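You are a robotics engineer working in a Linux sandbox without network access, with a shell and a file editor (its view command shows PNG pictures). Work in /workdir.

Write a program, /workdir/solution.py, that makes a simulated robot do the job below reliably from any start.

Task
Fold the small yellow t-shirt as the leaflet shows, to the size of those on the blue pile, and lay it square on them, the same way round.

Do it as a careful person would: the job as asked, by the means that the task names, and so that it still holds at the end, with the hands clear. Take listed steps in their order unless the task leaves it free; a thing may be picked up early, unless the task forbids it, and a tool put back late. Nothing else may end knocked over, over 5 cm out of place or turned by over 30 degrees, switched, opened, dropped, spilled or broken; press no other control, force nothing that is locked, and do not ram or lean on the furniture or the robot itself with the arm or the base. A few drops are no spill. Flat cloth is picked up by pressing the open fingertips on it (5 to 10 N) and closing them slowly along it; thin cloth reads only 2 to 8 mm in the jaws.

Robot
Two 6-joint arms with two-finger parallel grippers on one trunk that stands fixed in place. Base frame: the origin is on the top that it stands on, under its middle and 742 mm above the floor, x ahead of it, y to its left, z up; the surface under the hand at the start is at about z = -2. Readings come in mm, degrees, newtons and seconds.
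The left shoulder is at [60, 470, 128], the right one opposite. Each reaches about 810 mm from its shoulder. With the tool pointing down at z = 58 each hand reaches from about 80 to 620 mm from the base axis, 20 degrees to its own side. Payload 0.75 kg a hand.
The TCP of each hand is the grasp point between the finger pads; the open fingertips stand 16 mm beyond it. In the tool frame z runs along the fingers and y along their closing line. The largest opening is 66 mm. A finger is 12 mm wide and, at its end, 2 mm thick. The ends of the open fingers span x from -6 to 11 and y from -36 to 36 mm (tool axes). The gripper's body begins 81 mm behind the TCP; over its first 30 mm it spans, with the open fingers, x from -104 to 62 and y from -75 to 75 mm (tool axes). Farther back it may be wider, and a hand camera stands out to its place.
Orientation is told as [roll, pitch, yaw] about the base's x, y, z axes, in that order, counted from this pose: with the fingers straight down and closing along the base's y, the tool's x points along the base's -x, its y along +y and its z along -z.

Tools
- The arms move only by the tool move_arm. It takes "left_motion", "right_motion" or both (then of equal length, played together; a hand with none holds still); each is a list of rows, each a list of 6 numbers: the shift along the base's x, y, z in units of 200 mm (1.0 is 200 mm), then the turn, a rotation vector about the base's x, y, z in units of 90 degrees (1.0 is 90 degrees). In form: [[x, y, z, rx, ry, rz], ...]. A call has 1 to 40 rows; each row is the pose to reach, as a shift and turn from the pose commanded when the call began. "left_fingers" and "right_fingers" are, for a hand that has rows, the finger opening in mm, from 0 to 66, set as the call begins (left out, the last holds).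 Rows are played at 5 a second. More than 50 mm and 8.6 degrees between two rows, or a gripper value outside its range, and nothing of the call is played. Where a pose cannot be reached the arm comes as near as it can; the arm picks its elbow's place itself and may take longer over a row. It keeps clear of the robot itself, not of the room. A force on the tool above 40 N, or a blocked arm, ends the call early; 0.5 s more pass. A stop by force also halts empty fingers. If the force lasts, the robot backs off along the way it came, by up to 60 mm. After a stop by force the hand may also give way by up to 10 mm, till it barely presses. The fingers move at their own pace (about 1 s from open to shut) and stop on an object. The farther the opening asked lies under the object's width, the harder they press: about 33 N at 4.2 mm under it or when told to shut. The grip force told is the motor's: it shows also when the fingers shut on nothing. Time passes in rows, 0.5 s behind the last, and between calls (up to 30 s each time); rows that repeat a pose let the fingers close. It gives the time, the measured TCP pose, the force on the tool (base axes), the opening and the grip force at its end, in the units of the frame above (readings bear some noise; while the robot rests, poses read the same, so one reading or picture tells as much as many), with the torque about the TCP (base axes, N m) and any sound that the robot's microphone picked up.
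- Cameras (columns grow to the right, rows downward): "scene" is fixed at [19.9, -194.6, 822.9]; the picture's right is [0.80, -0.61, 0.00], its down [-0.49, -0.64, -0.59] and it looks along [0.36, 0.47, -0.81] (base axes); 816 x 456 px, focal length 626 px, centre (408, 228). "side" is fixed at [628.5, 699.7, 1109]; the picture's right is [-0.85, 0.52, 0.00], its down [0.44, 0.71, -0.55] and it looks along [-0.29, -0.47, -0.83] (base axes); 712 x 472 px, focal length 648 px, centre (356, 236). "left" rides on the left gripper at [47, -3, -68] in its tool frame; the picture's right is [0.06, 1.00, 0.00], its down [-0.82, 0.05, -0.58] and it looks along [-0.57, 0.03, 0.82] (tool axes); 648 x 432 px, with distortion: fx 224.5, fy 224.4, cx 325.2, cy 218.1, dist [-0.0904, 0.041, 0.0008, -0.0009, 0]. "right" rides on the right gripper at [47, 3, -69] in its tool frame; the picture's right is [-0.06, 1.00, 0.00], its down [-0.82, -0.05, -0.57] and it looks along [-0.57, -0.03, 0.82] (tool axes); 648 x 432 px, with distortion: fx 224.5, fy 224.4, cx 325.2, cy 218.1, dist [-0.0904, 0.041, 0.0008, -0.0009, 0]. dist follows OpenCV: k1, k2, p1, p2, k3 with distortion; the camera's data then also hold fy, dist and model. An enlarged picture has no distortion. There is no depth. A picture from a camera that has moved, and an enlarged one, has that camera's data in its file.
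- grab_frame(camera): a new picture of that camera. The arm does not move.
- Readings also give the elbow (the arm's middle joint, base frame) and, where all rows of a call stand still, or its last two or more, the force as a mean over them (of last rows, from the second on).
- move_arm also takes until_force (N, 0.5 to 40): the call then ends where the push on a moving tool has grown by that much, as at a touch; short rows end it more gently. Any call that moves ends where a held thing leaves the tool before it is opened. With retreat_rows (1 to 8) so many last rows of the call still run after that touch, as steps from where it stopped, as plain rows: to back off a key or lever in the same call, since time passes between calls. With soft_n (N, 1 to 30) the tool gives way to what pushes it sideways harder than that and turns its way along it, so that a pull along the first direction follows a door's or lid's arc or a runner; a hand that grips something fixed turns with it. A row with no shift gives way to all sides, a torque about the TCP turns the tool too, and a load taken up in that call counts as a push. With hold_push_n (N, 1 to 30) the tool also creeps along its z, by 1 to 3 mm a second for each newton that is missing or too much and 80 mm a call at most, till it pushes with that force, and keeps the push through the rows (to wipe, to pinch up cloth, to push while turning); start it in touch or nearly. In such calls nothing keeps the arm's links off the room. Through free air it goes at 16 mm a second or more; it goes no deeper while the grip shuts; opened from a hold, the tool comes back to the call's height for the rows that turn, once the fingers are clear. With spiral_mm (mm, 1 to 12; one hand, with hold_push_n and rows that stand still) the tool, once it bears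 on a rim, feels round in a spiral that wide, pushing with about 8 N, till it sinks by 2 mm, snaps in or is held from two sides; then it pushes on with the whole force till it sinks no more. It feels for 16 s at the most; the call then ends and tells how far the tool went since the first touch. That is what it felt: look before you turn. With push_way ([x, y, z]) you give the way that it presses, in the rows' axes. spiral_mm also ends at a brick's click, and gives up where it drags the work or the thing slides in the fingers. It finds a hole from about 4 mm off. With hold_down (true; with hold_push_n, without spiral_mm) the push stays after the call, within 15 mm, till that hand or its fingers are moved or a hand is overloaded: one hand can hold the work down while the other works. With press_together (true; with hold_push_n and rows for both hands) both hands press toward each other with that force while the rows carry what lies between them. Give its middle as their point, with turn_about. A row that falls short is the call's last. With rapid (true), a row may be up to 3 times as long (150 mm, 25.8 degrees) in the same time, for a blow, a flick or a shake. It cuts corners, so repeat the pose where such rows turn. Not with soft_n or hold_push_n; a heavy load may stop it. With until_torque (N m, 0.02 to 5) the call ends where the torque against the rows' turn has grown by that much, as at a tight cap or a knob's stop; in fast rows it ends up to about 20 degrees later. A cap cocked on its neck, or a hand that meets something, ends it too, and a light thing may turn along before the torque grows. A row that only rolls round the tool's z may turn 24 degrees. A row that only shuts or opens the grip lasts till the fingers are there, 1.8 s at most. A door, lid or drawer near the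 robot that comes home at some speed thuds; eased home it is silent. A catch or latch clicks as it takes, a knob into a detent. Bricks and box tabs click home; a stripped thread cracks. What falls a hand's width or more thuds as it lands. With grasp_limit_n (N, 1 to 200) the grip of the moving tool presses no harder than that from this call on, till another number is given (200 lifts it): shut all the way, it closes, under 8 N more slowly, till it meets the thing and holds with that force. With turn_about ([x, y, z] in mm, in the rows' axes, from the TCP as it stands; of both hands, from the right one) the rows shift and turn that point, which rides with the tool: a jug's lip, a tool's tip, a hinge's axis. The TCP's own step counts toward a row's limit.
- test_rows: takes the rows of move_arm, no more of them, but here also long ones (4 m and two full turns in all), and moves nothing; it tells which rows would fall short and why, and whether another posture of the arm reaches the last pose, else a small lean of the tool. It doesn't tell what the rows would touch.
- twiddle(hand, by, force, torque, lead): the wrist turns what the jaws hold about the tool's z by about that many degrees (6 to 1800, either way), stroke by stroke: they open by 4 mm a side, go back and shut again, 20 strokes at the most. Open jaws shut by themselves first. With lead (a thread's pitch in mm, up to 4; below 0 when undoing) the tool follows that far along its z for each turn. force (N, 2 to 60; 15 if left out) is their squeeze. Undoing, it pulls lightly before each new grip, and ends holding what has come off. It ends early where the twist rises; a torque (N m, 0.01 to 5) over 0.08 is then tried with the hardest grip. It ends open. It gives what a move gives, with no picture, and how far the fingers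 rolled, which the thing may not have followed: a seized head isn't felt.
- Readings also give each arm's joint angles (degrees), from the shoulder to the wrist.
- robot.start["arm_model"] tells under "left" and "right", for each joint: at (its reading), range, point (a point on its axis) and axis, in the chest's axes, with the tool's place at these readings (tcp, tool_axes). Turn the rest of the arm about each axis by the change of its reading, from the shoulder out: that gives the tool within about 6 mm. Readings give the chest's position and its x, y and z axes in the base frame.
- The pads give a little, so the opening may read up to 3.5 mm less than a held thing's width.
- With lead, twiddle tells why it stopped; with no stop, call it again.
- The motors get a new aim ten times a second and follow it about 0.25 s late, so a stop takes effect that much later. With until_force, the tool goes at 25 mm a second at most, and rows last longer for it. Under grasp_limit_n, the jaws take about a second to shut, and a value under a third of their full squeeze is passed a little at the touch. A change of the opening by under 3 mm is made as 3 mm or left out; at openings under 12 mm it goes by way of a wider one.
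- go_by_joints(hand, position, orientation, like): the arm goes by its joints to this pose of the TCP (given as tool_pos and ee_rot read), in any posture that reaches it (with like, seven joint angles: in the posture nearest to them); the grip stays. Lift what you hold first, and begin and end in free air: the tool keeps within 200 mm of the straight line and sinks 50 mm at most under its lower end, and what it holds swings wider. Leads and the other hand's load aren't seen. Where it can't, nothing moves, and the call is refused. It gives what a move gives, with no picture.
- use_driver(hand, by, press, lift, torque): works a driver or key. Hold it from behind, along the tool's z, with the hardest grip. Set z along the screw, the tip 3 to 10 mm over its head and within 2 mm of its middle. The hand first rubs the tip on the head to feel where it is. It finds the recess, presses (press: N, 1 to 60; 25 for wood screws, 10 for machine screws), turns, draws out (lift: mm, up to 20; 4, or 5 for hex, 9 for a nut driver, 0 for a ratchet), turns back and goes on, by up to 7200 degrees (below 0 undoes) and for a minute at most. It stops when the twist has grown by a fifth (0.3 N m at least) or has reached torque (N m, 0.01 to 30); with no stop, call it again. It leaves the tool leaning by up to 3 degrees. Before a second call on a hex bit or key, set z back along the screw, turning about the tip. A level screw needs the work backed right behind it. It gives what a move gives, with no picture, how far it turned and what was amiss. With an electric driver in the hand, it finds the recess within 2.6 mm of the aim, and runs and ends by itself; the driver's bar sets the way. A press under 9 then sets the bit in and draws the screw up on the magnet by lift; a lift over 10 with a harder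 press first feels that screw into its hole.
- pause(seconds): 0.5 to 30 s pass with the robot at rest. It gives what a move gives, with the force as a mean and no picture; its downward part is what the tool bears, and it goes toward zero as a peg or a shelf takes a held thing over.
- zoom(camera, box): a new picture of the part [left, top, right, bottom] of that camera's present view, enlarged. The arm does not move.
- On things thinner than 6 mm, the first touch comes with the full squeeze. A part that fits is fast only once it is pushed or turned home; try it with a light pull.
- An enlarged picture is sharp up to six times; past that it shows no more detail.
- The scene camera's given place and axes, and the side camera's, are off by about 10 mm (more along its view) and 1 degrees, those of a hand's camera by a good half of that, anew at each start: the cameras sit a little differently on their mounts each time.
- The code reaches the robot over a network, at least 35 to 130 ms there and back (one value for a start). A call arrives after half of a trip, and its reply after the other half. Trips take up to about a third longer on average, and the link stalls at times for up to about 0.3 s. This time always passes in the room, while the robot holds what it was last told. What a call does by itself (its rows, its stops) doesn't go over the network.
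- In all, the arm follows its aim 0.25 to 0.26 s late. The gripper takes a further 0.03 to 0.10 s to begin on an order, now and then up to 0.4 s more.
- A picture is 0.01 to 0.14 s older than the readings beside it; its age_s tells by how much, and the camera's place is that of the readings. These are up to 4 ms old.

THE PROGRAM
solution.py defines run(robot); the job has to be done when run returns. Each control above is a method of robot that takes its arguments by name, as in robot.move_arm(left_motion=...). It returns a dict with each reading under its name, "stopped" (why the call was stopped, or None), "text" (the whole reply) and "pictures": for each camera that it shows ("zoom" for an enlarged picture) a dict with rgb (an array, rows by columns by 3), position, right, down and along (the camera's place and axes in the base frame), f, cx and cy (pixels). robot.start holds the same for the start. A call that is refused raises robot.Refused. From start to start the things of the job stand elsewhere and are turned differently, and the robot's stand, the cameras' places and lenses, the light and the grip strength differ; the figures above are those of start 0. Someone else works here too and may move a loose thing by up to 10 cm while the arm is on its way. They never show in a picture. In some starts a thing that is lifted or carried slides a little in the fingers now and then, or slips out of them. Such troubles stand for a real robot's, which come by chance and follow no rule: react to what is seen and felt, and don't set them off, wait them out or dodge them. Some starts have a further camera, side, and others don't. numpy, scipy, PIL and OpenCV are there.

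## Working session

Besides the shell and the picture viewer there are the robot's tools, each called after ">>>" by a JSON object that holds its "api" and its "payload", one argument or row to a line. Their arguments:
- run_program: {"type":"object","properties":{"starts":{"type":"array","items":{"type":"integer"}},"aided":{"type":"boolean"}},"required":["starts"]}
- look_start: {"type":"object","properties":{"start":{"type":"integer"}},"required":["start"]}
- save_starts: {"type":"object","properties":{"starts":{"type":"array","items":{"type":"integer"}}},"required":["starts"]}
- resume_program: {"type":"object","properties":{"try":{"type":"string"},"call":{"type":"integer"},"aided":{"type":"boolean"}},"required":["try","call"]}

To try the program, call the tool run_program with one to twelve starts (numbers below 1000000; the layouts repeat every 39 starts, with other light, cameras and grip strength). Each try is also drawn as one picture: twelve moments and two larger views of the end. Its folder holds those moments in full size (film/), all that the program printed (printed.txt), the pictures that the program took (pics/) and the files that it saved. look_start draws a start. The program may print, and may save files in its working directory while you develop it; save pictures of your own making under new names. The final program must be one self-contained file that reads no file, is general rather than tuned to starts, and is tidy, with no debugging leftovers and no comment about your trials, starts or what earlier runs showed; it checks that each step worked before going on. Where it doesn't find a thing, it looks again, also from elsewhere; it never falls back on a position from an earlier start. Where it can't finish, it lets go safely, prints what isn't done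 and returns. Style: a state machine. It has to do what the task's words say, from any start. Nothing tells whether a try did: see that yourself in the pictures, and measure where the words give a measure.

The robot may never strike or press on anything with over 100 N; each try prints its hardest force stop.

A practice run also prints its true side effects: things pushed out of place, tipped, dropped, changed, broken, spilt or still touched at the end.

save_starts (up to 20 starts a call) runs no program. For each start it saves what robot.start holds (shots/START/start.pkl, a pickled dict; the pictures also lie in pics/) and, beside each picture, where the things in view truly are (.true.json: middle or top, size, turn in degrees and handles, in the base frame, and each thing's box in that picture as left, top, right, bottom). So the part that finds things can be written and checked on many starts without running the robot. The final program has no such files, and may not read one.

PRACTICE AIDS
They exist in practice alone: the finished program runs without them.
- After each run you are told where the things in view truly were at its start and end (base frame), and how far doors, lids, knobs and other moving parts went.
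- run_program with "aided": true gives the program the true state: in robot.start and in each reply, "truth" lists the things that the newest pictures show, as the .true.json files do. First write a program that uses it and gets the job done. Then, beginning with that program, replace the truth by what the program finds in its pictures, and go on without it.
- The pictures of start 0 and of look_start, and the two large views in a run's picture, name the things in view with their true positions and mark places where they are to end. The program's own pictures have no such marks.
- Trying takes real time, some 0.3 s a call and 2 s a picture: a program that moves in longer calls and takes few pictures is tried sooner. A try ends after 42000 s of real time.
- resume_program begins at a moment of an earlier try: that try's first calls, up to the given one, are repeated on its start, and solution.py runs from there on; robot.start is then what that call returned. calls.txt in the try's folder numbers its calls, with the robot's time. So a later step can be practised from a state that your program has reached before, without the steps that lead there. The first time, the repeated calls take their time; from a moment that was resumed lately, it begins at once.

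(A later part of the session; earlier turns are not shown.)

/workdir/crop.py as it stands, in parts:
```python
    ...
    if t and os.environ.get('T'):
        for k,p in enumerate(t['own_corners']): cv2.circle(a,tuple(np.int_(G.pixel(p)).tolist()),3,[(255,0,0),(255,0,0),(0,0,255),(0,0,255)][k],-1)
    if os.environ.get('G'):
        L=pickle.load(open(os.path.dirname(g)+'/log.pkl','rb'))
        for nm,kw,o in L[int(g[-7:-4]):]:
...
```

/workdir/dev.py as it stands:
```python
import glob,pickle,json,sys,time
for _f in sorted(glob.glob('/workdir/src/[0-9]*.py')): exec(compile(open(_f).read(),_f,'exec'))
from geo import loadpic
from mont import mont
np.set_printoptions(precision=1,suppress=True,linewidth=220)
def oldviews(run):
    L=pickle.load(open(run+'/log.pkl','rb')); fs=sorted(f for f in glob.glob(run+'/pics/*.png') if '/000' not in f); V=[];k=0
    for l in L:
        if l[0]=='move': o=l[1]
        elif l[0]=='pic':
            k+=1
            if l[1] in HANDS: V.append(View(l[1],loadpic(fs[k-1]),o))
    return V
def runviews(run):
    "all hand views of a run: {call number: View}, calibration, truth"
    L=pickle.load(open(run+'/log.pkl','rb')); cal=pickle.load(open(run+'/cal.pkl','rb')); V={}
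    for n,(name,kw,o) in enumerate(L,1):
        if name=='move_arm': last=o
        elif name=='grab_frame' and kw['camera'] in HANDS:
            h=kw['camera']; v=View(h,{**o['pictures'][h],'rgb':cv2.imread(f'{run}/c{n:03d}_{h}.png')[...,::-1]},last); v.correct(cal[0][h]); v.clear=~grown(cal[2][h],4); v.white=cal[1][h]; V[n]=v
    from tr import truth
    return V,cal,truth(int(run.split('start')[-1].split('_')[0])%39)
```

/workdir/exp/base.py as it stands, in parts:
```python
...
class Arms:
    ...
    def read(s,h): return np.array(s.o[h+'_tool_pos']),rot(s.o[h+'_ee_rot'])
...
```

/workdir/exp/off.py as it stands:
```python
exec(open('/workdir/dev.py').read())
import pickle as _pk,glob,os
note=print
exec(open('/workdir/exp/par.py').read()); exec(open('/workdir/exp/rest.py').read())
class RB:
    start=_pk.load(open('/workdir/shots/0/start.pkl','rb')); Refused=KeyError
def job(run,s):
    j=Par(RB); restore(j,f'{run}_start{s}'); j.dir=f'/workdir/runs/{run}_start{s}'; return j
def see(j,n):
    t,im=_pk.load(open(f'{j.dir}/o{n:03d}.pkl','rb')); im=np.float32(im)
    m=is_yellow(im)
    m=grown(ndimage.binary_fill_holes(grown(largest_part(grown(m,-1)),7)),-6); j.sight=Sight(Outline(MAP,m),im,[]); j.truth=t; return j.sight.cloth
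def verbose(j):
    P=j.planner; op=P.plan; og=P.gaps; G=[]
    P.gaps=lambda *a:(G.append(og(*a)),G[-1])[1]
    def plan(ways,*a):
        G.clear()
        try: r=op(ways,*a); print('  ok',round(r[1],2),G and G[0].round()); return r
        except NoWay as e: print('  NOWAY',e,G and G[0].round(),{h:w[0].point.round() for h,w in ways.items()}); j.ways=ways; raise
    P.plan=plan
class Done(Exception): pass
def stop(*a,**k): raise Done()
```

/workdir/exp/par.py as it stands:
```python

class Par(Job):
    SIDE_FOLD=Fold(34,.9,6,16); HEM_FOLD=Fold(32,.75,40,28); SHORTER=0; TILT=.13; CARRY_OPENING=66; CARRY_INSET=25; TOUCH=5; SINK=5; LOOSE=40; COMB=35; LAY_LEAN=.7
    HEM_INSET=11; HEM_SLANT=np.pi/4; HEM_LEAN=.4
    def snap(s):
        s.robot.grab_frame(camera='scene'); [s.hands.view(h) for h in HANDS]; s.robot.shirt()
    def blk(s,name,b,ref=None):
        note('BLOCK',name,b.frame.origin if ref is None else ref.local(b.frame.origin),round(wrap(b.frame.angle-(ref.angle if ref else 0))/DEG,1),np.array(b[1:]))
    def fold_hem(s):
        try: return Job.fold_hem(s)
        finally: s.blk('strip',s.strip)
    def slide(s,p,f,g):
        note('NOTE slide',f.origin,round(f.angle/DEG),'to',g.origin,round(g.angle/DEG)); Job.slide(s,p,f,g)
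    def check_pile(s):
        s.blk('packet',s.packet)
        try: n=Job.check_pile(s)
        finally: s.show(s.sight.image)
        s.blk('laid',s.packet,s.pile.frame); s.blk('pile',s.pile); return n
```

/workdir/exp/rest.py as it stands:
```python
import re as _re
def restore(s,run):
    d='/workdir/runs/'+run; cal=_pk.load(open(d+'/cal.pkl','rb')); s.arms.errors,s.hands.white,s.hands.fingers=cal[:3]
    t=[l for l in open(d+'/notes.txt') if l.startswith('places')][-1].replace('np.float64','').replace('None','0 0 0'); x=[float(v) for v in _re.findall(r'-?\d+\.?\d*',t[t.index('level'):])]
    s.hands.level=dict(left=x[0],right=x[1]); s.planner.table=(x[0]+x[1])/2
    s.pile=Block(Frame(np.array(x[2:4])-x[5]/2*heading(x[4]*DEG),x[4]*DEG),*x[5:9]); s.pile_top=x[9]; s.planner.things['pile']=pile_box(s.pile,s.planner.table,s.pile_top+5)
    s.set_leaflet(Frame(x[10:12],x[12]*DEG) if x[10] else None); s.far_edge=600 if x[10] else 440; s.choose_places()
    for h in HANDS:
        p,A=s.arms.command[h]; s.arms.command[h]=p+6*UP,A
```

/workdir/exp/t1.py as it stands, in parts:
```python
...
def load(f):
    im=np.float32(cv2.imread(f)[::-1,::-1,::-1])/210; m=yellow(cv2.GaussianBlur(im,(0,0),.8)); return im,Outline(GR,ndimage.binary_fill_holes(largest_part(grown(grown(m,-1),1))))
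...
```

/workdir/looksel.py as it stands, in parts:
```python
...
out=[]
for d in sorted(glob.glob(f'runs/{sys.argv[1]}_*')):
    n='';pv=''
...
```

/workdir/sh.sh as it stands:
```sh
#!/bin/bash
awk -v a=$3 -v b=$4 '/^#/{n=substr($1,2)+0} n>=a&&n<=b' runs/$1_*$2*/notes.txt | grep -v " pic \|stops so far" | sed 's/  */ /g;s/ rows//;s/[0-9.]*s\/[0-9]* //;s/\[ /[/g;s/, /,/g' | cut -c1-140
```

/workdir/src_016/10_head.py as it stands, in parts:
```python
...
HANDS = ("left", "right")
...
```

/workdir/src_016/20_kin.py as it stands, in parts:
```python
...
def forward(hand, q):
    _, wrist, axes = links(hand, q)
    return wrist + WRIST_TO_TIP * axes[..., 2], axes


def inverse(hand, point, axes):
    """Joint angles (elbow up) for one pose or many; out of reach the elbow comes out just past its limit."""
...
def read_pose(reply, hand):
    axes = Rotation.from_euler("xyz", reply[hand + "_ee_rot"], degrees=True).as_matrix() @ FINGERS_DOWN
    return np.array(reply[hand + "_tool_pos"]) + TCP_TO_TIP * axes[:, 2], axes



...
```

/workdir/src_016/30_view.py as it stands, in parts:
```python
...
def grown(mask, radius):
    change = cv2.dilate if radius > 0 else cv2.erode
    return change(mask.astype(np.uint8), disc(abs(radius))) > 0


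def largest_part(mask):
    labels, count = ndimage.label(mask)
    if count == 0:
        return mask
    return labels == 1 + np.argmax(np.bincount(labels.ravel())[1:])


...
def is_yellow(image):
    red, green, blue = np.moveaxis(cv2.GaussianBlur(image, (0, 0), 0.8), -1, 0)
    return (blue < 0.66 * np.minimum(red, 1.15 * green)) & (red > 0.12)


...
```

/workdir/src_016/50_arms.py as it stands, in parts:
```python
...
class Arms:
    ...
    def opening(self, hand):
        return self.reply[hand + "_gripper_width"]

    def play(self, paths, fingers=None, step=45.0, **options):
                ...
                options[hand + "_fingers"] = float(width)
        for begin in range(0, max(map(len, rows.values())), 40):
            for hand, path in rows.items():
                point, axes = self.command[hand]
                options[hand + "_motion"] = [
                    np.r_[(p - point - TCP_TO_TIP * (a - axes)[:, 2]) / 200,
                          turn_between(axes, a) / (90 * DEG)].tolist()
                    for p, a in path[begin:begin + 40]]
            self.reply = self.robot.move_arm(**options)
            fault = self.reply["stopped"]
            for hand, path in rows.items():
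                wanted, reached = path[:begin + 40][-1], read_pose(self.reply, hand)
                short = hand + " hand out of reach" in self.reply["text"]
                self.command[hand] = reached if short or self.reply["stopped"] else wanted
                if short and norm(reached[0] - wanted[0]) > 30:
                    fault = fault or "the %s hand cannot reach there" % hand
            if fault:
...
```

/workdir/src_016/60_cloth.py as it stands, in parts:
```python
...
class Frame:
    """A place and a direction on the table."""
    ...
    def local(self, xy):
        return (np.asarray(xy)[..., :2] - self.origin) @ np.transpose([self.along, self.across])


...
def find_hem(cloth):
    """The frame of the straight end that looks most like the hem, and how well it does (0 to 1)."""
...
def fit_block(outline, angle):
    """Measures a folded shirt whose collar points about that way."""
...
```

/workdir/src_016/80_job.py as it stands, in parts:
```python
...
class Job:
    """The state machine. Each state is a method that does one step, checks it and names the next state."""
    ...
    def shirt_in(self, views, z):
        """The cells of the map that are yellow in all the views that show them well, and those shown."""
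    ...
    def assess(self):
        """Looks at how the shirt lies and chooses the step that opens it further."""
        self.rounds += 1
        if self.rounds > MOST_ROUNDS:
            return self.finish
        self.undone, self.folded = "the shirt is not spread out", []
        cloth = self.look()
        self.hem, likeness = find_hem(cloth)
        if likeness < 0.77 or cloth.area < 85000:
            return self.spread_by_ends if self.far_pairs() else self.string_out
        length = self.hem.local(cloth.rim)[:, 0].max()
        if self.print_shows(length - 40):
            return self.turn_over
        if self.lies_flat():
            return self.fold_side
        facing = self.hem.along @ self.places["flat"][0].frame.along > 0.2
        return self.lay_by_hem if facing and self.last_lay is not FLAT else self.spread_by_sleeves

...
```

View /workdir/v/a.png

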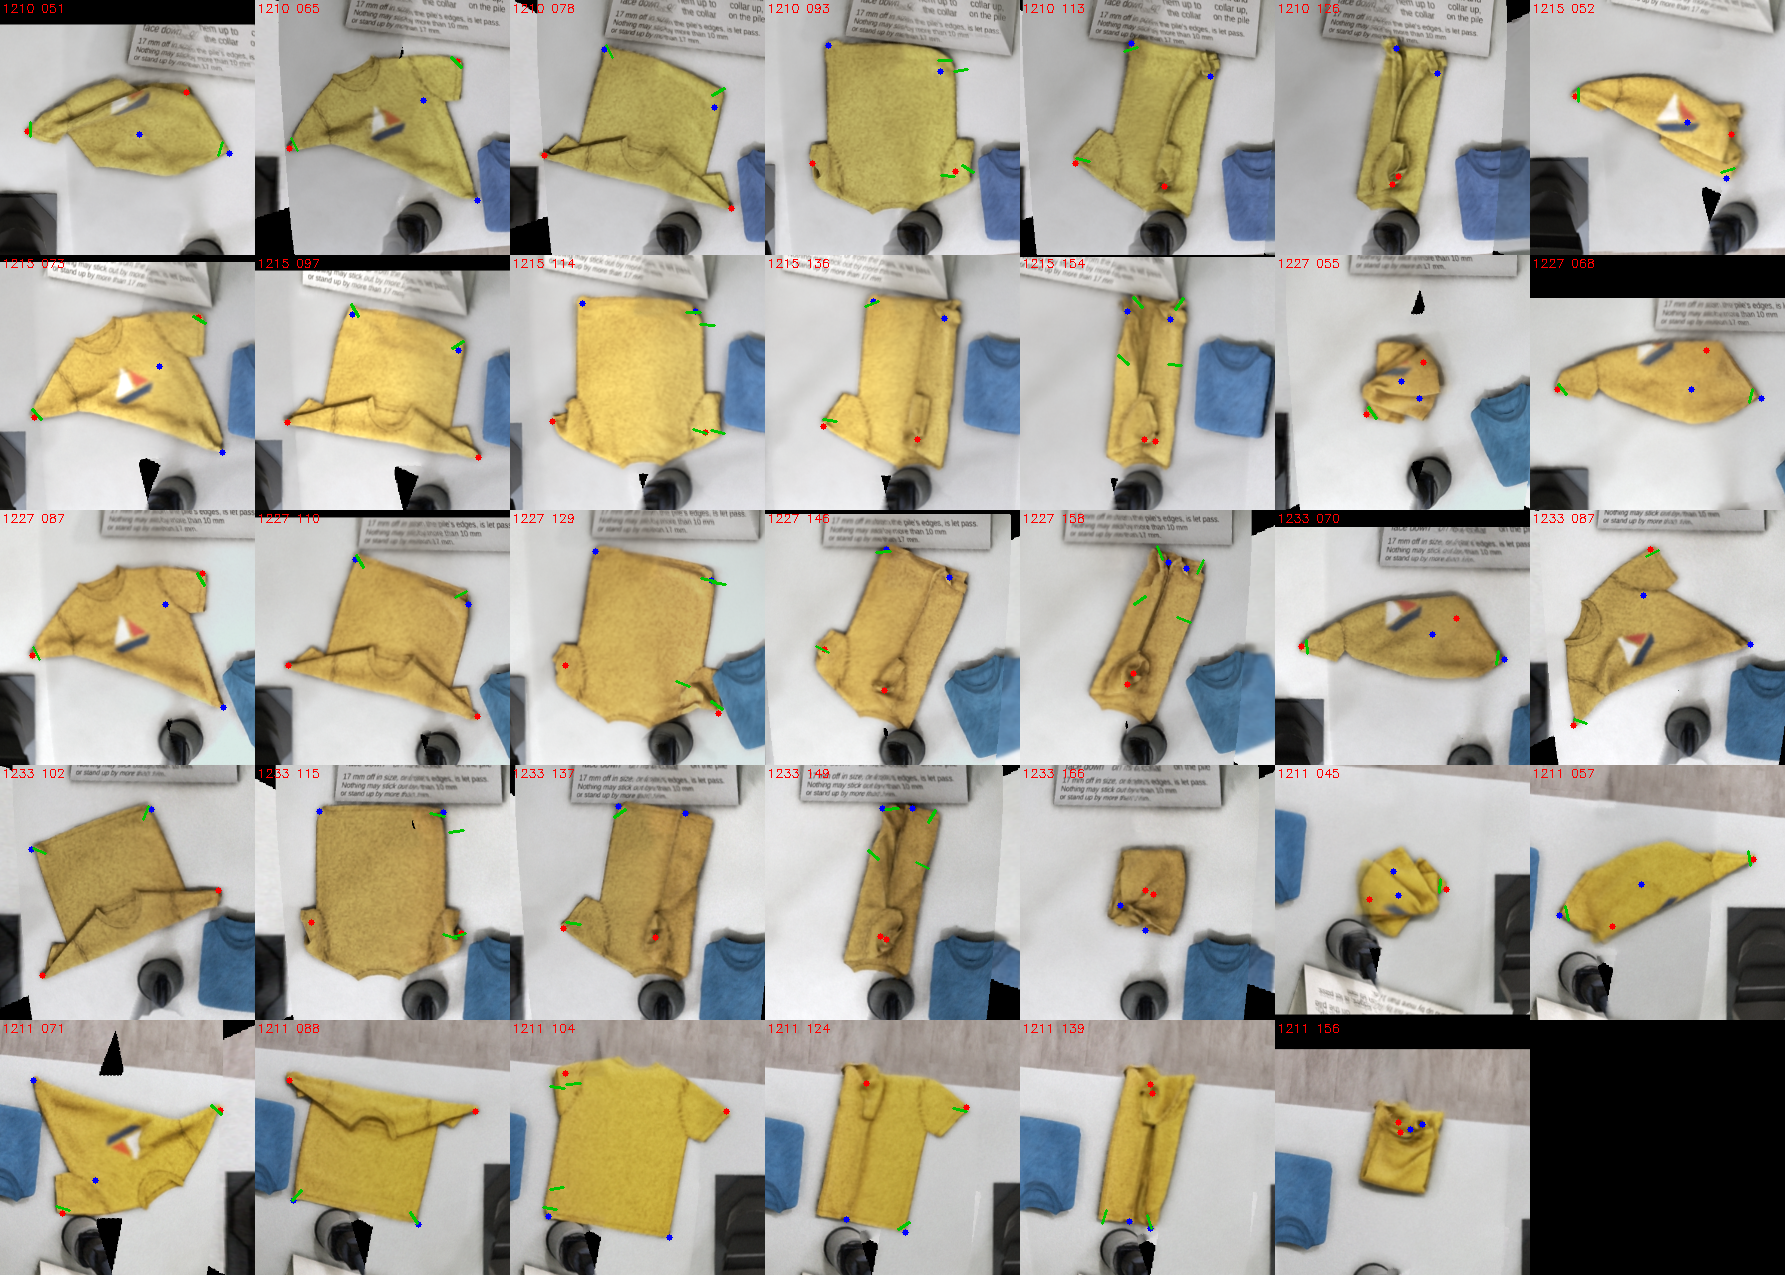

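```bash
cd /workdir && ls runs/016_start1229/o*.pkl runs/016_start1213/o*.pkl | sed 's/.*start//' | tr '\n' ' '; G=1 T=1 W=500 O=v/a.png python3 crop.py 016 4 440 1233/115-166 1229/100-170 1213/105-165; ./sh.sh 016 1233 116 174 | cut -c1-130
```

```text
1213/o057.pkl 1213/o070.pkl 1213/o094.pkl 1213/o113.pkl 1213/o132.pkl 1213/o143.pkl 1213/o162.pkl 1213/o173.pkl 1213/o185.pkl 1213/o204.pkl 1213/o229.pkl 1213/o248.pkl 1213/o266.pkl 1213/o277.pkl 1213/o296.pkl 1229/o054.pkl 1229/o070.pkl 1229/o089.pkl 1229/o108.pkl 1229/o129.pkl 1229/o144.pkl 1229/o162.pkl 1229/o186.pkl #116 11 l:[463 -33 40] F[0.5 0.5 0.9] w33.7/0 r:[166 -82 56] F[1. 0.6 -0.1] w34.0/0 
#117 4 l:[468 -38 3] F[-0.6 0.5 5.3] w33.8/0 r:[167 -80 16] F[0.7 0.3 1.2] w34.0/0 
#118 1 r:[167 -81 13] F[0.1 -0.1 1.4] w34.0/0 
#119 1 r:[168 -81 9] F[0.5 1.3 1.6] w34.0/0 
#120 1 r:[168 -80 7] F[0. -0.2 3.1] w33.9/0 
#121 1 r:[168 -79 6] F[1.9 -0.2 10.8] w33.5/0 
#122 1 l:[468 -33 2] F[3.6 -4.9 8. ] w3.1/9 r:[167 -78 6] F[1.6 1.4 6.4] w4.2/30 
#123 15 l:[454 68 11] F[4.9 -4.4 1.4] w3.0/8 r:[152 95 21] F[0.9 1.2 0.3] w4.1/30 
#124 1 l:[466 61 33] F[-5.9 3.8 0. ] w3.0/8 r:[159 100 11] F[-1.6 -6.5 0.7] w4.1/30 
#125 1 l:[466 62 33] F[-4.5 3.6 -0.8] w22.0/0 r:[160 100 10] F[-0.4 -1.3 1. ] w22.1/0 
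#126 3 l:[469 62 95] F[-4.6 3.7 -1. ] w22.0/0 r:[160 98 66] F[-1.7 -5.7 -0.8] w22.1/0 
NOTE slide [490.4 110. ] -178 to [482. -28.1] -183
#127 24 l:[163 45 57] F[0.6 0.1 1.2] w25.0/0 r:[436 46 28] F[1.9 3.3 1.2] w25.1/0 
#128 4 l:[172 41 14] F[0.8 0.3 0.8] w25.0/0 r:[446 54 1] F[-2.4 -2.5 4.2] w22.3/0 
#129 1 l:[172 41 9] F[-0.4 1.2 0.7] w24.0/0 r:[448 56 1] F[0.9 2.3 9.7] w22.2/1 
#130 1 l:[172 42 5] F[-0.1 1.7 0.7] w24.0/0 
#131 1 l:[172 40 3] F[0.2 0.7 2.1] w24.1/0 
#132 1 l:[173 39 3] F[-0.7 0.9 7.6] w24.2/1 
#133 10 l:[162 -66 4] F[-0.5 6.6 5.2] w24.2/0 r:[428 -76 2] F[2.8 6. 7.5] w22.4/1 
#134 2 l:[160 -63 34] F[1.2 -2.2 -3. ] w24.0/0 r:[424 -82 41] F[-0.9 -0.2 -2.2] w25.2/0 
#135 11 l:[233 215 359] F[2.1 -1.9 3. ] w65.5/0 r:[216 -167 377] F[0.9 0.4 1.4] w66.0/0 
 truth own [[492,107,2],[473,-60,18],[163,16,33],[186,247,1]] neck [69.0,12.0,1.0] open 0.71 top 36.0 {}
#138 7 l:[192 219 46] F[0.2 -0.6 2. ] w33.5/0 r:[469 93 45] F[1.3 0.4 2. ] w34.0/0 
#139 4 l:[196 218 6] F[0. 0.1 0.9] w33.5/0 r:[478 100 5] F[0. -0.6 4. ] w34.0/0 
#140 1 l:[197 218 3] F[-0.5 -0.9 1.8] w33.5/0 r:[479 102 5] F[0.2 0.3 6.8] w34.0/0 
#141 1 l:[197 217 2] F[0.2 -0.1 8.3] w33.5/0 
#142 1 l:[198 216 2] F[-0.8 -1.5 6.8] w3.1/9 r:[480 100 5] F[-2.9 -4.1 7. ] w2.6/30 
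#143 16 l:[153 -5 18] F[0.5 -0.4 1.1] w3.0/9 r:[453 9 11] F[3.6 6. 5.3] w2.5/30 
#144 1 l:[153 -7 13] F[-0.3 4.9 0.7] w3.0/8 r:[461 5 18] F[-4.1 -3.8 0.4] w2.5/30 
#145 1 l:[153 -7 12] F[-0.9 4.9 1.2] w22.0/0 r:[462 5 18] F[-4.5 -4.2 -0.8] w22.6/0 
#146 3 l:[152 -6 56] F[-0.2 0.1 -2.1] w22.0/0 r:[459 4 56] F[0.4 1.6 -2.4] w22.6/0 
#147 10 l:[235 219 356] F[2.7 -3.3 2. ] w65.8/0 r:[220 -159 364] F[0.5 -0.8 -0.4] w66.0/0 
 truth own [[481,20,8],[481,-53,18],[161,25,22],[153,12,22]] neck [73.0,35.0,1.0] open 0.43 top 33.0 {}
#150 18 l:[474 -1 34] F[0.3 0.1 1.3] w31.8/0 r:[468 -115 47] F[0.7 -0.3 1.4] w32.0/0 
#151 4 l:[483 -8 8] F[-1. -0.4 11.5] w31.5/0 r:[473 -112 7] F[0.2 0. 5.2] w32.0/0 
#152 1 l:[481 -6 7] F[2. -2.6 11.6] w4.3/30 r:[472 -111 6] F[-0.7 1.1 9.7] w3.2/30 
#153 22 l:[117 76 39] F[0.5 -0.9 1.1] w3.9/30 r:[102 -23 41] F[-0.8 0.8 1.7] w3.0/30 
#154 1 l:[121 74 31] F[-0.2 -0.9 1.7] w3.9/30 r:[101 -22 29] F[0.2 -3.3 0.4] w3.0/30 
#155 1 l:[122 74 30] F[-1.3 0.5 1.1] w21.9/0 r:[103 -21 30] F[-0.9 -3. 0.2] w22.0/0 
#156 3 l:[121 80 78] F[-0.6 1. -2.6] w21.9/0 r:[100 -21 79] F[0. 0.4 -2.2] w22.0/0 
BLOCK strip [486.5 -52.3] 167.2 [434.4 147.5 13. 14.5]
NOTE slide [273. -3.6] -193 to [399.8 -32.5] -193
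#157 17 l:[232 64 47] F[0.1 0. 1.2] w24.9/0 r:[209 -55 50] F[-0.7 0. 1.9] w25.0/0 
#158 4 l:[244 61 9] F[-0.7 1. 7.1] w23.8/0 r:[219 -48 8] F[0.1 0.7 3.6] w23.9/0 
#159 1 r:[219 -47 6] F[-0.3 0.8 6.4] w23.8/0 
#160 10 l:[366 40 11] F[-1.4 1.5 2.4] w24.1/0 r:[340 -77 6] F[-3.6 -2.4 4.9] w23.9/0 
#161 2 l:[367 41 46] F[0.5 0.5 -1.7] w24.0/0 r:[339 -83 38] F[-0.6 0.4 -1.8] w24.0/0 
#162 12 l:[279 412 264] F[2.6 -1.5 1.4] w66.0/0 r:[37 -200 339] F[0.3 -0.8 -2.4] w66.0/0 
#164 6 l:[229 222 366] F[-0.9 2. -2.8] w66.0/0 r:[216 -162 360] F[-0.8 -3.2 -3.7] w66.0/0 
 truth own [[246,60,31],[183,-3,0],[285,-2,22],[273,-23,17]] neck [200.0,5.0,1.0] open 0.24 top 50.0 {}
#167 12 l:[216 54 49] F[0.3 0.2 0.6] w66.0/0 r:[198 -71 49] F[1.2 0. 1.2] w66.0/0 
#168 4 l:[222 54 7] F[-0.2 -0.2 2.4] w66.0/0 r:[208 -68 9] F[0.8 0.1 4.1] w65.8/0 
#169 1 l:[222 54 7] F[-2.7 5.7 18.8] w66.0/0 r:[208 -67 6] F[1.3 0.2 4.4] w65.8/0 
#170 1 r:[208 -67 4] F[0.1 0.5 5.3] w65.8/0 
#171 1 l:[221 51 6] F[0.4 0.3 6.6] w41.9/0 r:[209 -68 2] F[-1.3 0.9 11.8] w42.5/0 
#172 1 l:[227 51 7] F[-0.5 1.9 6.8] w17.6/4 r:[211 -66 4] F[0. -1.1 7. ] w19.4/2 stopped in row 1 (left hand): the held thing left
TROUBLE carry_to_pile stopped in row 1 (left hand): the held thing left the tool; the commanded pose is now the measured one 
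#173 1 l:[226 50 7] F[-0.1 0.2 1.7] w29.8/0 r:[211 -66 3] F[-1.1 -0.7 3.6] w30.2/0 
#174 3 l:[225 55 58] F[0.3 0. -2.3] w29.7/0 r:[205 -69 57] F[-0.5 -0.5 -3.2] w30.4/0 
```

View /workdir/v/a.png

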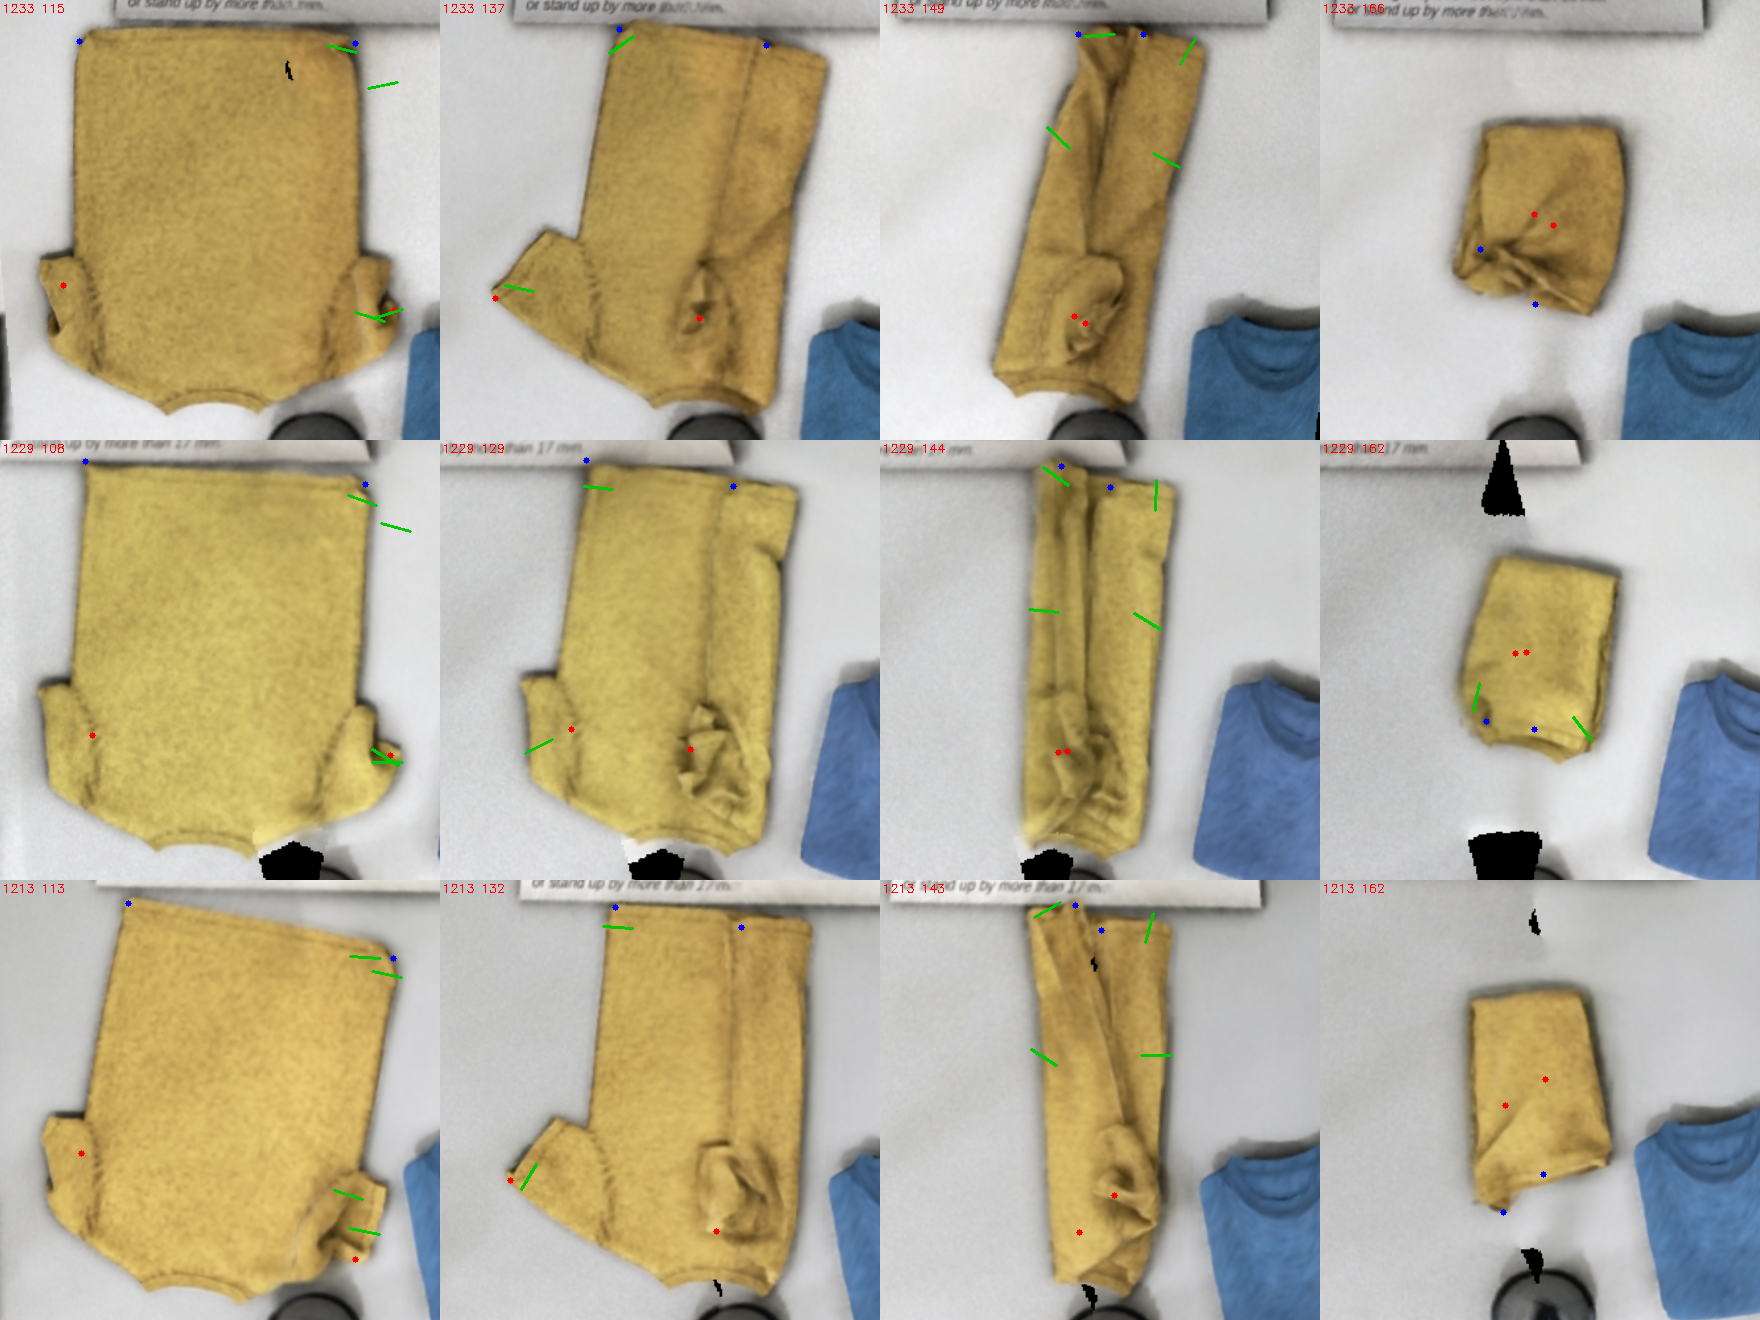

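```bash
cd /workdir && ./sh.sh 016 1229 160 187 | cut -c1-130; ls runs/016_start1229/c1[678]*; grep -h "passed\|changed\|tool ch" runs/016_start12{16,33,13,29}/notes.txt | grep "w[0-9].*/1[0-9] " | cut -c1-200; python3 - <<'E'
import cv2,numpy as np,glob
d='runs/016_start1229/'
fs=[f for f in sorted(glob.glob(d+'c*.png')) if f.split('/')[-1][1:4].isdigit() and 165<int(f.split('/')[-1][1:4])<184]
ims=[cv2.resize(cv2.imread(f),(540,330)) for f in fs][:9]
cv2.imwrite('v/a.png',np.vstack([np.hstack(ims[i:i+3]) for i in (0,3,6)]))
E
```

```text
#160 6 l:[234 224 370] F[-1.1 2.3 -4.6] w65.5/0 r:[216 -162 369] F[-1.9 -2.5 -2.4] w66.0/0 
 truth own [[218,46,36],[209,-9,5],[296,0,13],[295,13,16]] neck [193.0,16.0,1.0] open 0.23 top 51.0 {}
#163 11 l:[245 54 56] F[0.1 -0.7 1.8] w65.5/0 r:[207 -58 61] F[-1.2 -0.8 0. ] w66.0/0 
#164 4 l:[245 52 14] F[0.2 0. 1.2] w65.5/0 r:[214 -58 18] F[0.1 0.4 1.4] w66.0/0 
#165 1 l:[245 51 13] F[-0.8 0.1 5.5] w65.4/0 r:[215 -58 15] F[0.7 -0.6 3.8] w66.0/0 
#166 1 r:[215 -58 15] F[-2.4 -6. 10.5] w66.0/0 
#167 1 l:[246 51 10] F[0.6 0. 5.2] w42.4/0 r:[214 -58 12] F[-4.4 -11.2 15.8] w43.5/3 
#168 1 l:[245 50 6] F[-0.6 -0.8 6. ] w18.4/1 r:[217 -56 12] F[1.1 -0.3 9.5] w18.4/3 
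#169 1 l:[246 50 5] F[-0.5 0.3 6. ] w5.5/22 r:[218 -57 12] F[1.7 3.1 11.1] w7.6/21 
#170 8 l:[297 45 95] F[-0.4 -0.1 -1.5] w5.4/22 r:[272 -75 103] F[-0.1 1.3 -2.4] w6.8/18 
 truth own [[280,44,92],[260,-34,105],[289,-32,22],[286,-19,23]] neck [218.0,-18.0,73.0] open 0.18 top 138.0 {}
#174 18 l:[67 -161 234] F[0.6 -1.9 0.8] w5.4/22 r:[19 -278 234] F[-0.4 4.1 0.7] w6.8/18 
 truth own [[52,-159,227],[-2,-253,203],[29,-270,127],[14,-260,72]] neck [-15.0,-242.0,174.0] open 0.14 top 270.0 {}
#178 22 l:[195 -195 60] F[-3.2 6.4 0. ] w5.2/21 r:[160 -306 68] F[0. 1.5 1.5] w6.1/17 
#179 1 l:[200 -200 61] F[-3.5 7.4 -0.3] w5.2/21 r:[165 -308 61] F[-0.8 0.6 1.8] w6.3/16 
 truth own [[182,-193,59],[163,-266,60],[63,-279,74],[8,-248,57]] neck [122.0,-246.0,66.0] open 0.2 top 97.0 {}
#183 1 l:[201 -200 61] F[-0.7 0.2 0.6] w40.4/0 r:[166 -309 60] F[0. 0.3 1.6] w40.4/0 
#184 3 l:[226 -181 69] F[-0.5 1.6 -1.2] w40.4/0 r:[199 -320 117] F[0.2 0.1 -2.1] w40.4/0 
BLOCK packet [395.4 -33.8] 169.7 [218. 155.3 5.1 7.6]
#185 11 l:[287 413 267] F[2.9 -0.7 1. ] w66.0/0 r:[141 -239 354] F[-0.5 -1.1 -2.9] w66.0/0 
 truth own [[185,-181,62],[164,-264,64],[55,-280,72],[5,-247,46]] neck [117.0,-246.0,68.0] open 0.23 top 89.0 {}
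BLOCK laid [-29.5 -60.3] 13.7 [230.4 155.5 25.4 30.8]
BLOCK pile [43.9 -219.3] -15.1 [216.4 176.1 4.4 5.7]
#187 4 l:[201 201 306] F[-1.1 3. -4.3] w66.0/0 r:[187 -199 313] F[0.4 0.6 1.2] w66.0/0 
runs/016_start1229/c161_left.png
runs/016_start1229/c162_right.png
runs/016_start1229/c171_scene.png
runs/016_start1229/c172_left.png
runs/016_start1229/c173_right.png
runs/016_start1229/c175_scene.png
runs/016_start1229/c176_left.png
runs/016_start1229/c177_right.png
runs/016_start1229/c180_scene.png
runs/016_start1229/c181_left.png
runs/016_start1229/c182_right.png
runs/016_start1229/c186_right.png
runs/016_start1229/c188_left.png
runs/016_start1229/c189_right.png
#41 49.9s/97 rows 13 l:[535 264  90] F[ 2.4  1.1 -1.5] w2.8/15 r:[519 -96  86] F[5.5 1.5 3.7] w3.0/15 stopped in row 10 (left hand): the force on the tool changed by as muc
#37 48.7s/96 rows 12 l:[554 199  88] F[-1.2  1.  -2.7] w2.8/16 r:[ 558 -168  100] F[ 2.5 -0.5  5.1] w2.8/14 stopped in row 12 (left hand): the force on the tool changed by as muc
#39 50.4s/96 rows 12 l:[567 323  92] F[ 3.6 -0.3 -0.9] w2.9/14 r:[577 -41 104] F[6.9 2.3 3.7] w4.2/14 stopped in row 12 (left hand): the force on the tool changed by as muc
```

View /workdir/v/a.png

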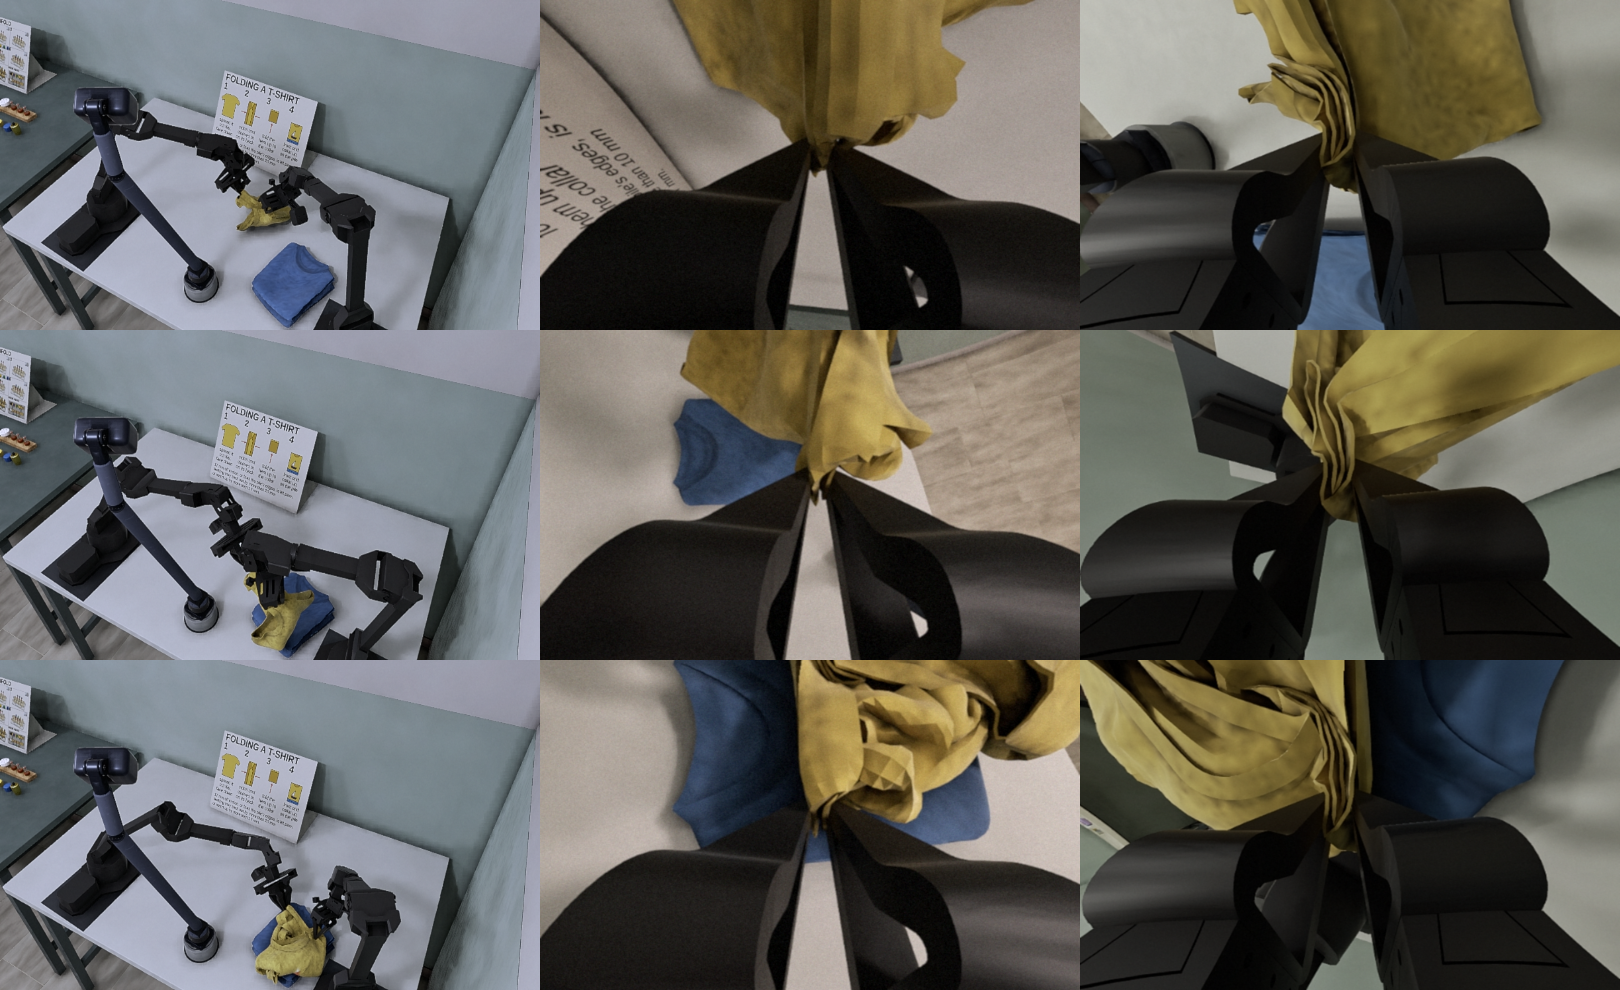

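```bash
cd /workdir && cat > folds.py <<'E'
# folds.py RUN: for each side/hem fold: hand travel, neck and corner shifts, widths
exec(open('/workdir/exp/off.py').read())
for d in sorted(glob.glob(f'runs/{sys.argv[1]}_*')):
    if len(sys.argv)>2 and d.split('start')[-1] not in sys.argv[2:]: continue
    L=pickle.load(open(d+'/log.pkl','rb'))
    if not os.path.exists(d+'/cal.pkl'): continue
    e=pickle.load(open(d+'/cal.pkl','rb'))[0]; ns=sorted(int(f[-7:-4]) for f in glob.glob(d+'/o*.pkl')); n=0; fl=[]
    for l in open(d+'/notes.txt'):
        if l[0]=='#': n=int(l.split()[0][1:])
        if l.startswith('ROUND') and 'fold_side' in l: fl.append(n)
    class j: dir=d
    for f in fl:
        k=ns.index(f); print(d[-4:],f)
        for a,b in zip(ns[k:k+2],ns[k+1:k+3]):
            c=see(j,a); t0=j.truth
            if a==f: F=find_hem(c)[0]
            c=see(j,b); t1=j.truth; P=[]
            for nm,kw,o in L[a:b]:
                if nm=='move_arm' and all(o[h+'_gripper_width']<12 for h in HANDS): P.append([forward(h,inverse(h,*read_pose(o,h))+e[h][:6])[0] for h in HANDS]); w=[o[h+'_gripper_width'] for h in HANDS]
            if not P: continue
            G=Frame(t1['neck'][:2],fit_block(c,F.angle).frame.angle if a!=f else F.angle); u,v=G.local(c.rim).T
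            print('  from',*np.int_(F.local(P[0])),'to',*np.int_(F.local(P[-1])),w,'neck',np.int_(F.local(t0['neck'])),np.int_(F.local(t1['neck'])),'hem',*np.int_(F.local(t0['own_corners'][:2])),'>',*np.int_(F.local(t1['own_corners'][:2])),'w',[int(np.ptp(v[abs(u+x)<4])) for x in (380,290,200,120,50) if (abs(u+x)<4).any()],'neck off',int((v[abs(u+50)<4].max()+v[abs(u+50)<4].min())/2),'top',t1['top_z'])
E
python3 folds.py 016
```

```text
1210 93Traceback (most recent call last):
  File "/workdir/folds.py", line 22, in <module>
    print('  from',*np.int_(F.local(P[0])),'to',*np.int_(F.local(P[-1])),w,'neck',np.int_(F.local(t0['neck'])),np.int_(F.local(t1['neck'])),'hem',*np.int_(F.local(t0['own_corners'][:2])),'>',*np.int_(F.local(t1['own_corners'][:2])),'w',[int(np.ptp(v[abs(u+x)<4])) for x in (380,290,200,120,50) if (abs(u+x)<4).any()],'neck off',int((v[abs(u+50)<4].max()+v[abs(u+50)<4].min())/2),'top',t1['top_z'])
                                                                                                                                                                                                                                                                                                                                             ~~~~~~~~~~~~~~~~~~^^
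    return umr_maximum(a, axis, None, out, keepdims, initial, where)
ValueError: zero-size array to reduction operation maximum which has no identity
```

```bash
cd /workdir && python3 - <<'E'
s=open('exp/off.py').read()
s=s.replace("""    m=is_yellow(im)
    m=grown(ndimage.binary_fill_holes(grown(largest_part(grown(m,-1)),7)),-6); j.sight""","""    if j.dir not in _V: _V[j.dir]=runviews(j.dir)[0]
    V=_V[j.dir]; vs=[V[k] for k in (n-1,n) if k in V]+[V[k] for k in (n-4,n-3) if n-4 in V and n-3 in V]
    m=Job.shirt_in(_J,vs,3)[0]; j.sight""").replace("def see(","_V={}\nclass _J: leaflet=None\ndef see(")
open('exp/off.py','w').write(s)
s=open('folds.py').read()
s=s.replace("G=Frame(t1['neck'][:2],fit_block(c,F.angle).frame.angle if a!=f else F.angle)","G=Frame(t1['neck'][:2],F.angle)").replace("int((v[abs(u+50)<4].max()+v[abs(u+50)<4].min())/2)","int((v[abs(u+50)<4].max(initial=-999)+v[abs(u+50)<4].min(initial=999))/2)")
open('folds.py','w').write(s)
E
python3 folds.py 016 2>&1 | sed 's/\[ */[/g;s/  */ /g'
```

```text
1210 93
 from [315 188] [42 136] to [317 -6] [43 43] [4.2, 3.6] neck [417 0] [421 74] hem [-3 -155] [70 124] > [-7 -4] [78 190] w [231, 222, 271, 285, 190] neck off -26 top 35.0
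 from [281 -133] [7 -6] to [326 83] [26 74] [2.1, 2.3] neck [421 74] [418 58] hem [-7 -4] [78 190] > [7 74] [74 176] w [154, 154, 156, 156, 160] neck off -10 top 41.0
1211 104
 from [24 147] [326 178] to [25 31] [325 3] [2.2, 3.6] neck [412 -4] [411 96] hem [1 -162] [2 148] > [16 -51] [24 100] w [227, 222, 212, 274, 293] neck off -86 top 32.0
 from [32 -44] [342 -134] to [35 38] [356 86] [2.8, 2.0] neck [411 96] [413 80] hem [16 -51] [24 100] > [17 29] [26 85] w [147, 161, 156, 157, 157] neck off -13 top 34.0
1212 126
 from [32 146] [318 202] to [31 34] [314 -25] [4.2, 5.0] neck [399 30] [395 51] hem [-1 -145] [24 160] > [-10 -127] [26 42] w [213, 220, 214, 272, 243] neck off -76 top 36.0
1213 113
 from [327 168] [35 149] to [322 -9] [29 36] [2.8, 2.6] neck [420 -12] [385 95] hem [0 -152] [15 154] > [-19 -84] [-18 61] w [232, 225, 232, 304, 270] neck off -59 top 32.0
 from [1 -77] [297 -135] to [-7 0] [269 119] [2.4, 3.1] neck [385 95] [385 81] hem [-19 -84] [-18 61] > [-39 14] [-15 48] w [161, 140, 132, 128, 109] neck off 19 top 34.0
1213 248
 from [331 163] [29 142] to [326 -7] [26 39] [3.3, 2.3] neck [411 6] [380 118] hem [1 -133] [5 148] > [-21 -61] [-18 132] w [231, 234, 244, 288, 267] neck off -62 top 29.0
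 from [12 -71] [310 -75] to [0 13] [282 108] [2.5, 4.4] neck [380 118] [385 108] hem [-21 -61] [-18 132] > [-38 45] [-17 111] w [159, 153, 151, 140, 125] neck off 6 top 46.0
1215 114
 from [331 194] [32 131] to [334 -7] [33 51] [2.9, 3.1] neck [414 1] [421 99] hem [11 -146] [30 137] > [5 -16] [46 162] w [232, 217, 219, 310, 216] neck off -40 top 35.0
 from [304 -124] [11 -20] to [325 102] [18 54] [4.3, 3.1] neck [421 99] [412 86] hem [5 -16] [46 162] > [21 40] [40 148] w [157, 157, 160, 156, 157] neck off -12 top 39.0
1227 129
 from [341 204] [33 138] to [337 -32] [33 46] [2.5, 2.8] neck [418 -6] [388 41] hem [4 -151] [32 146] > [-43 -10] [3 157] w [234, 240, 279, 280, 188] neck off -12 top 28.0
 from [228 -133] [-36 -15] to [279 57] [-8 86] [3.4, 2.5] neck [388 41] [380 43] hem [-43 -10] [3 157] > [-16 97] [-5 144] w [139, 163, 165, 169, 171] neck off -2 top 36.0
1229 108
 from [25 153] [321 192] to [27 25] [324 -10] [2.4, 2.2] neck [417 -14] [407 117] hem [-7 -163] [6 155] > [-18 -7] [3 160] w [231, 226, 240, 271, 250] neck off -30 top 31.0
 from [11 6] [307 -48] to [14 85] [315 118] [2.2, 3.4] neck [407 117] [411 99] hem [-18 -7] [3 160] > [-16 86] [5 143] w [142, 136, 133, 135, 135] neck off 29 top 59.0
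1233 115
 from [27 139] [330 183] to [27 44] [332 2] [3.0, 4.1] neck [424 -17] [424 85] hem [9 -157] [21 155] > [-1 3] [22 169] w [247, 238, 232, 318, 220] neck off -25 top 36.0
 from [289 -119] [16 5] to [338 103] [37 103] [3.0, 2.5] neck [424 85] [419 62] hem [-1 3] [22 169] > [12 89] [14 162] w [142, 153, 153, 157, 165] neck off 9 top 33.0
```

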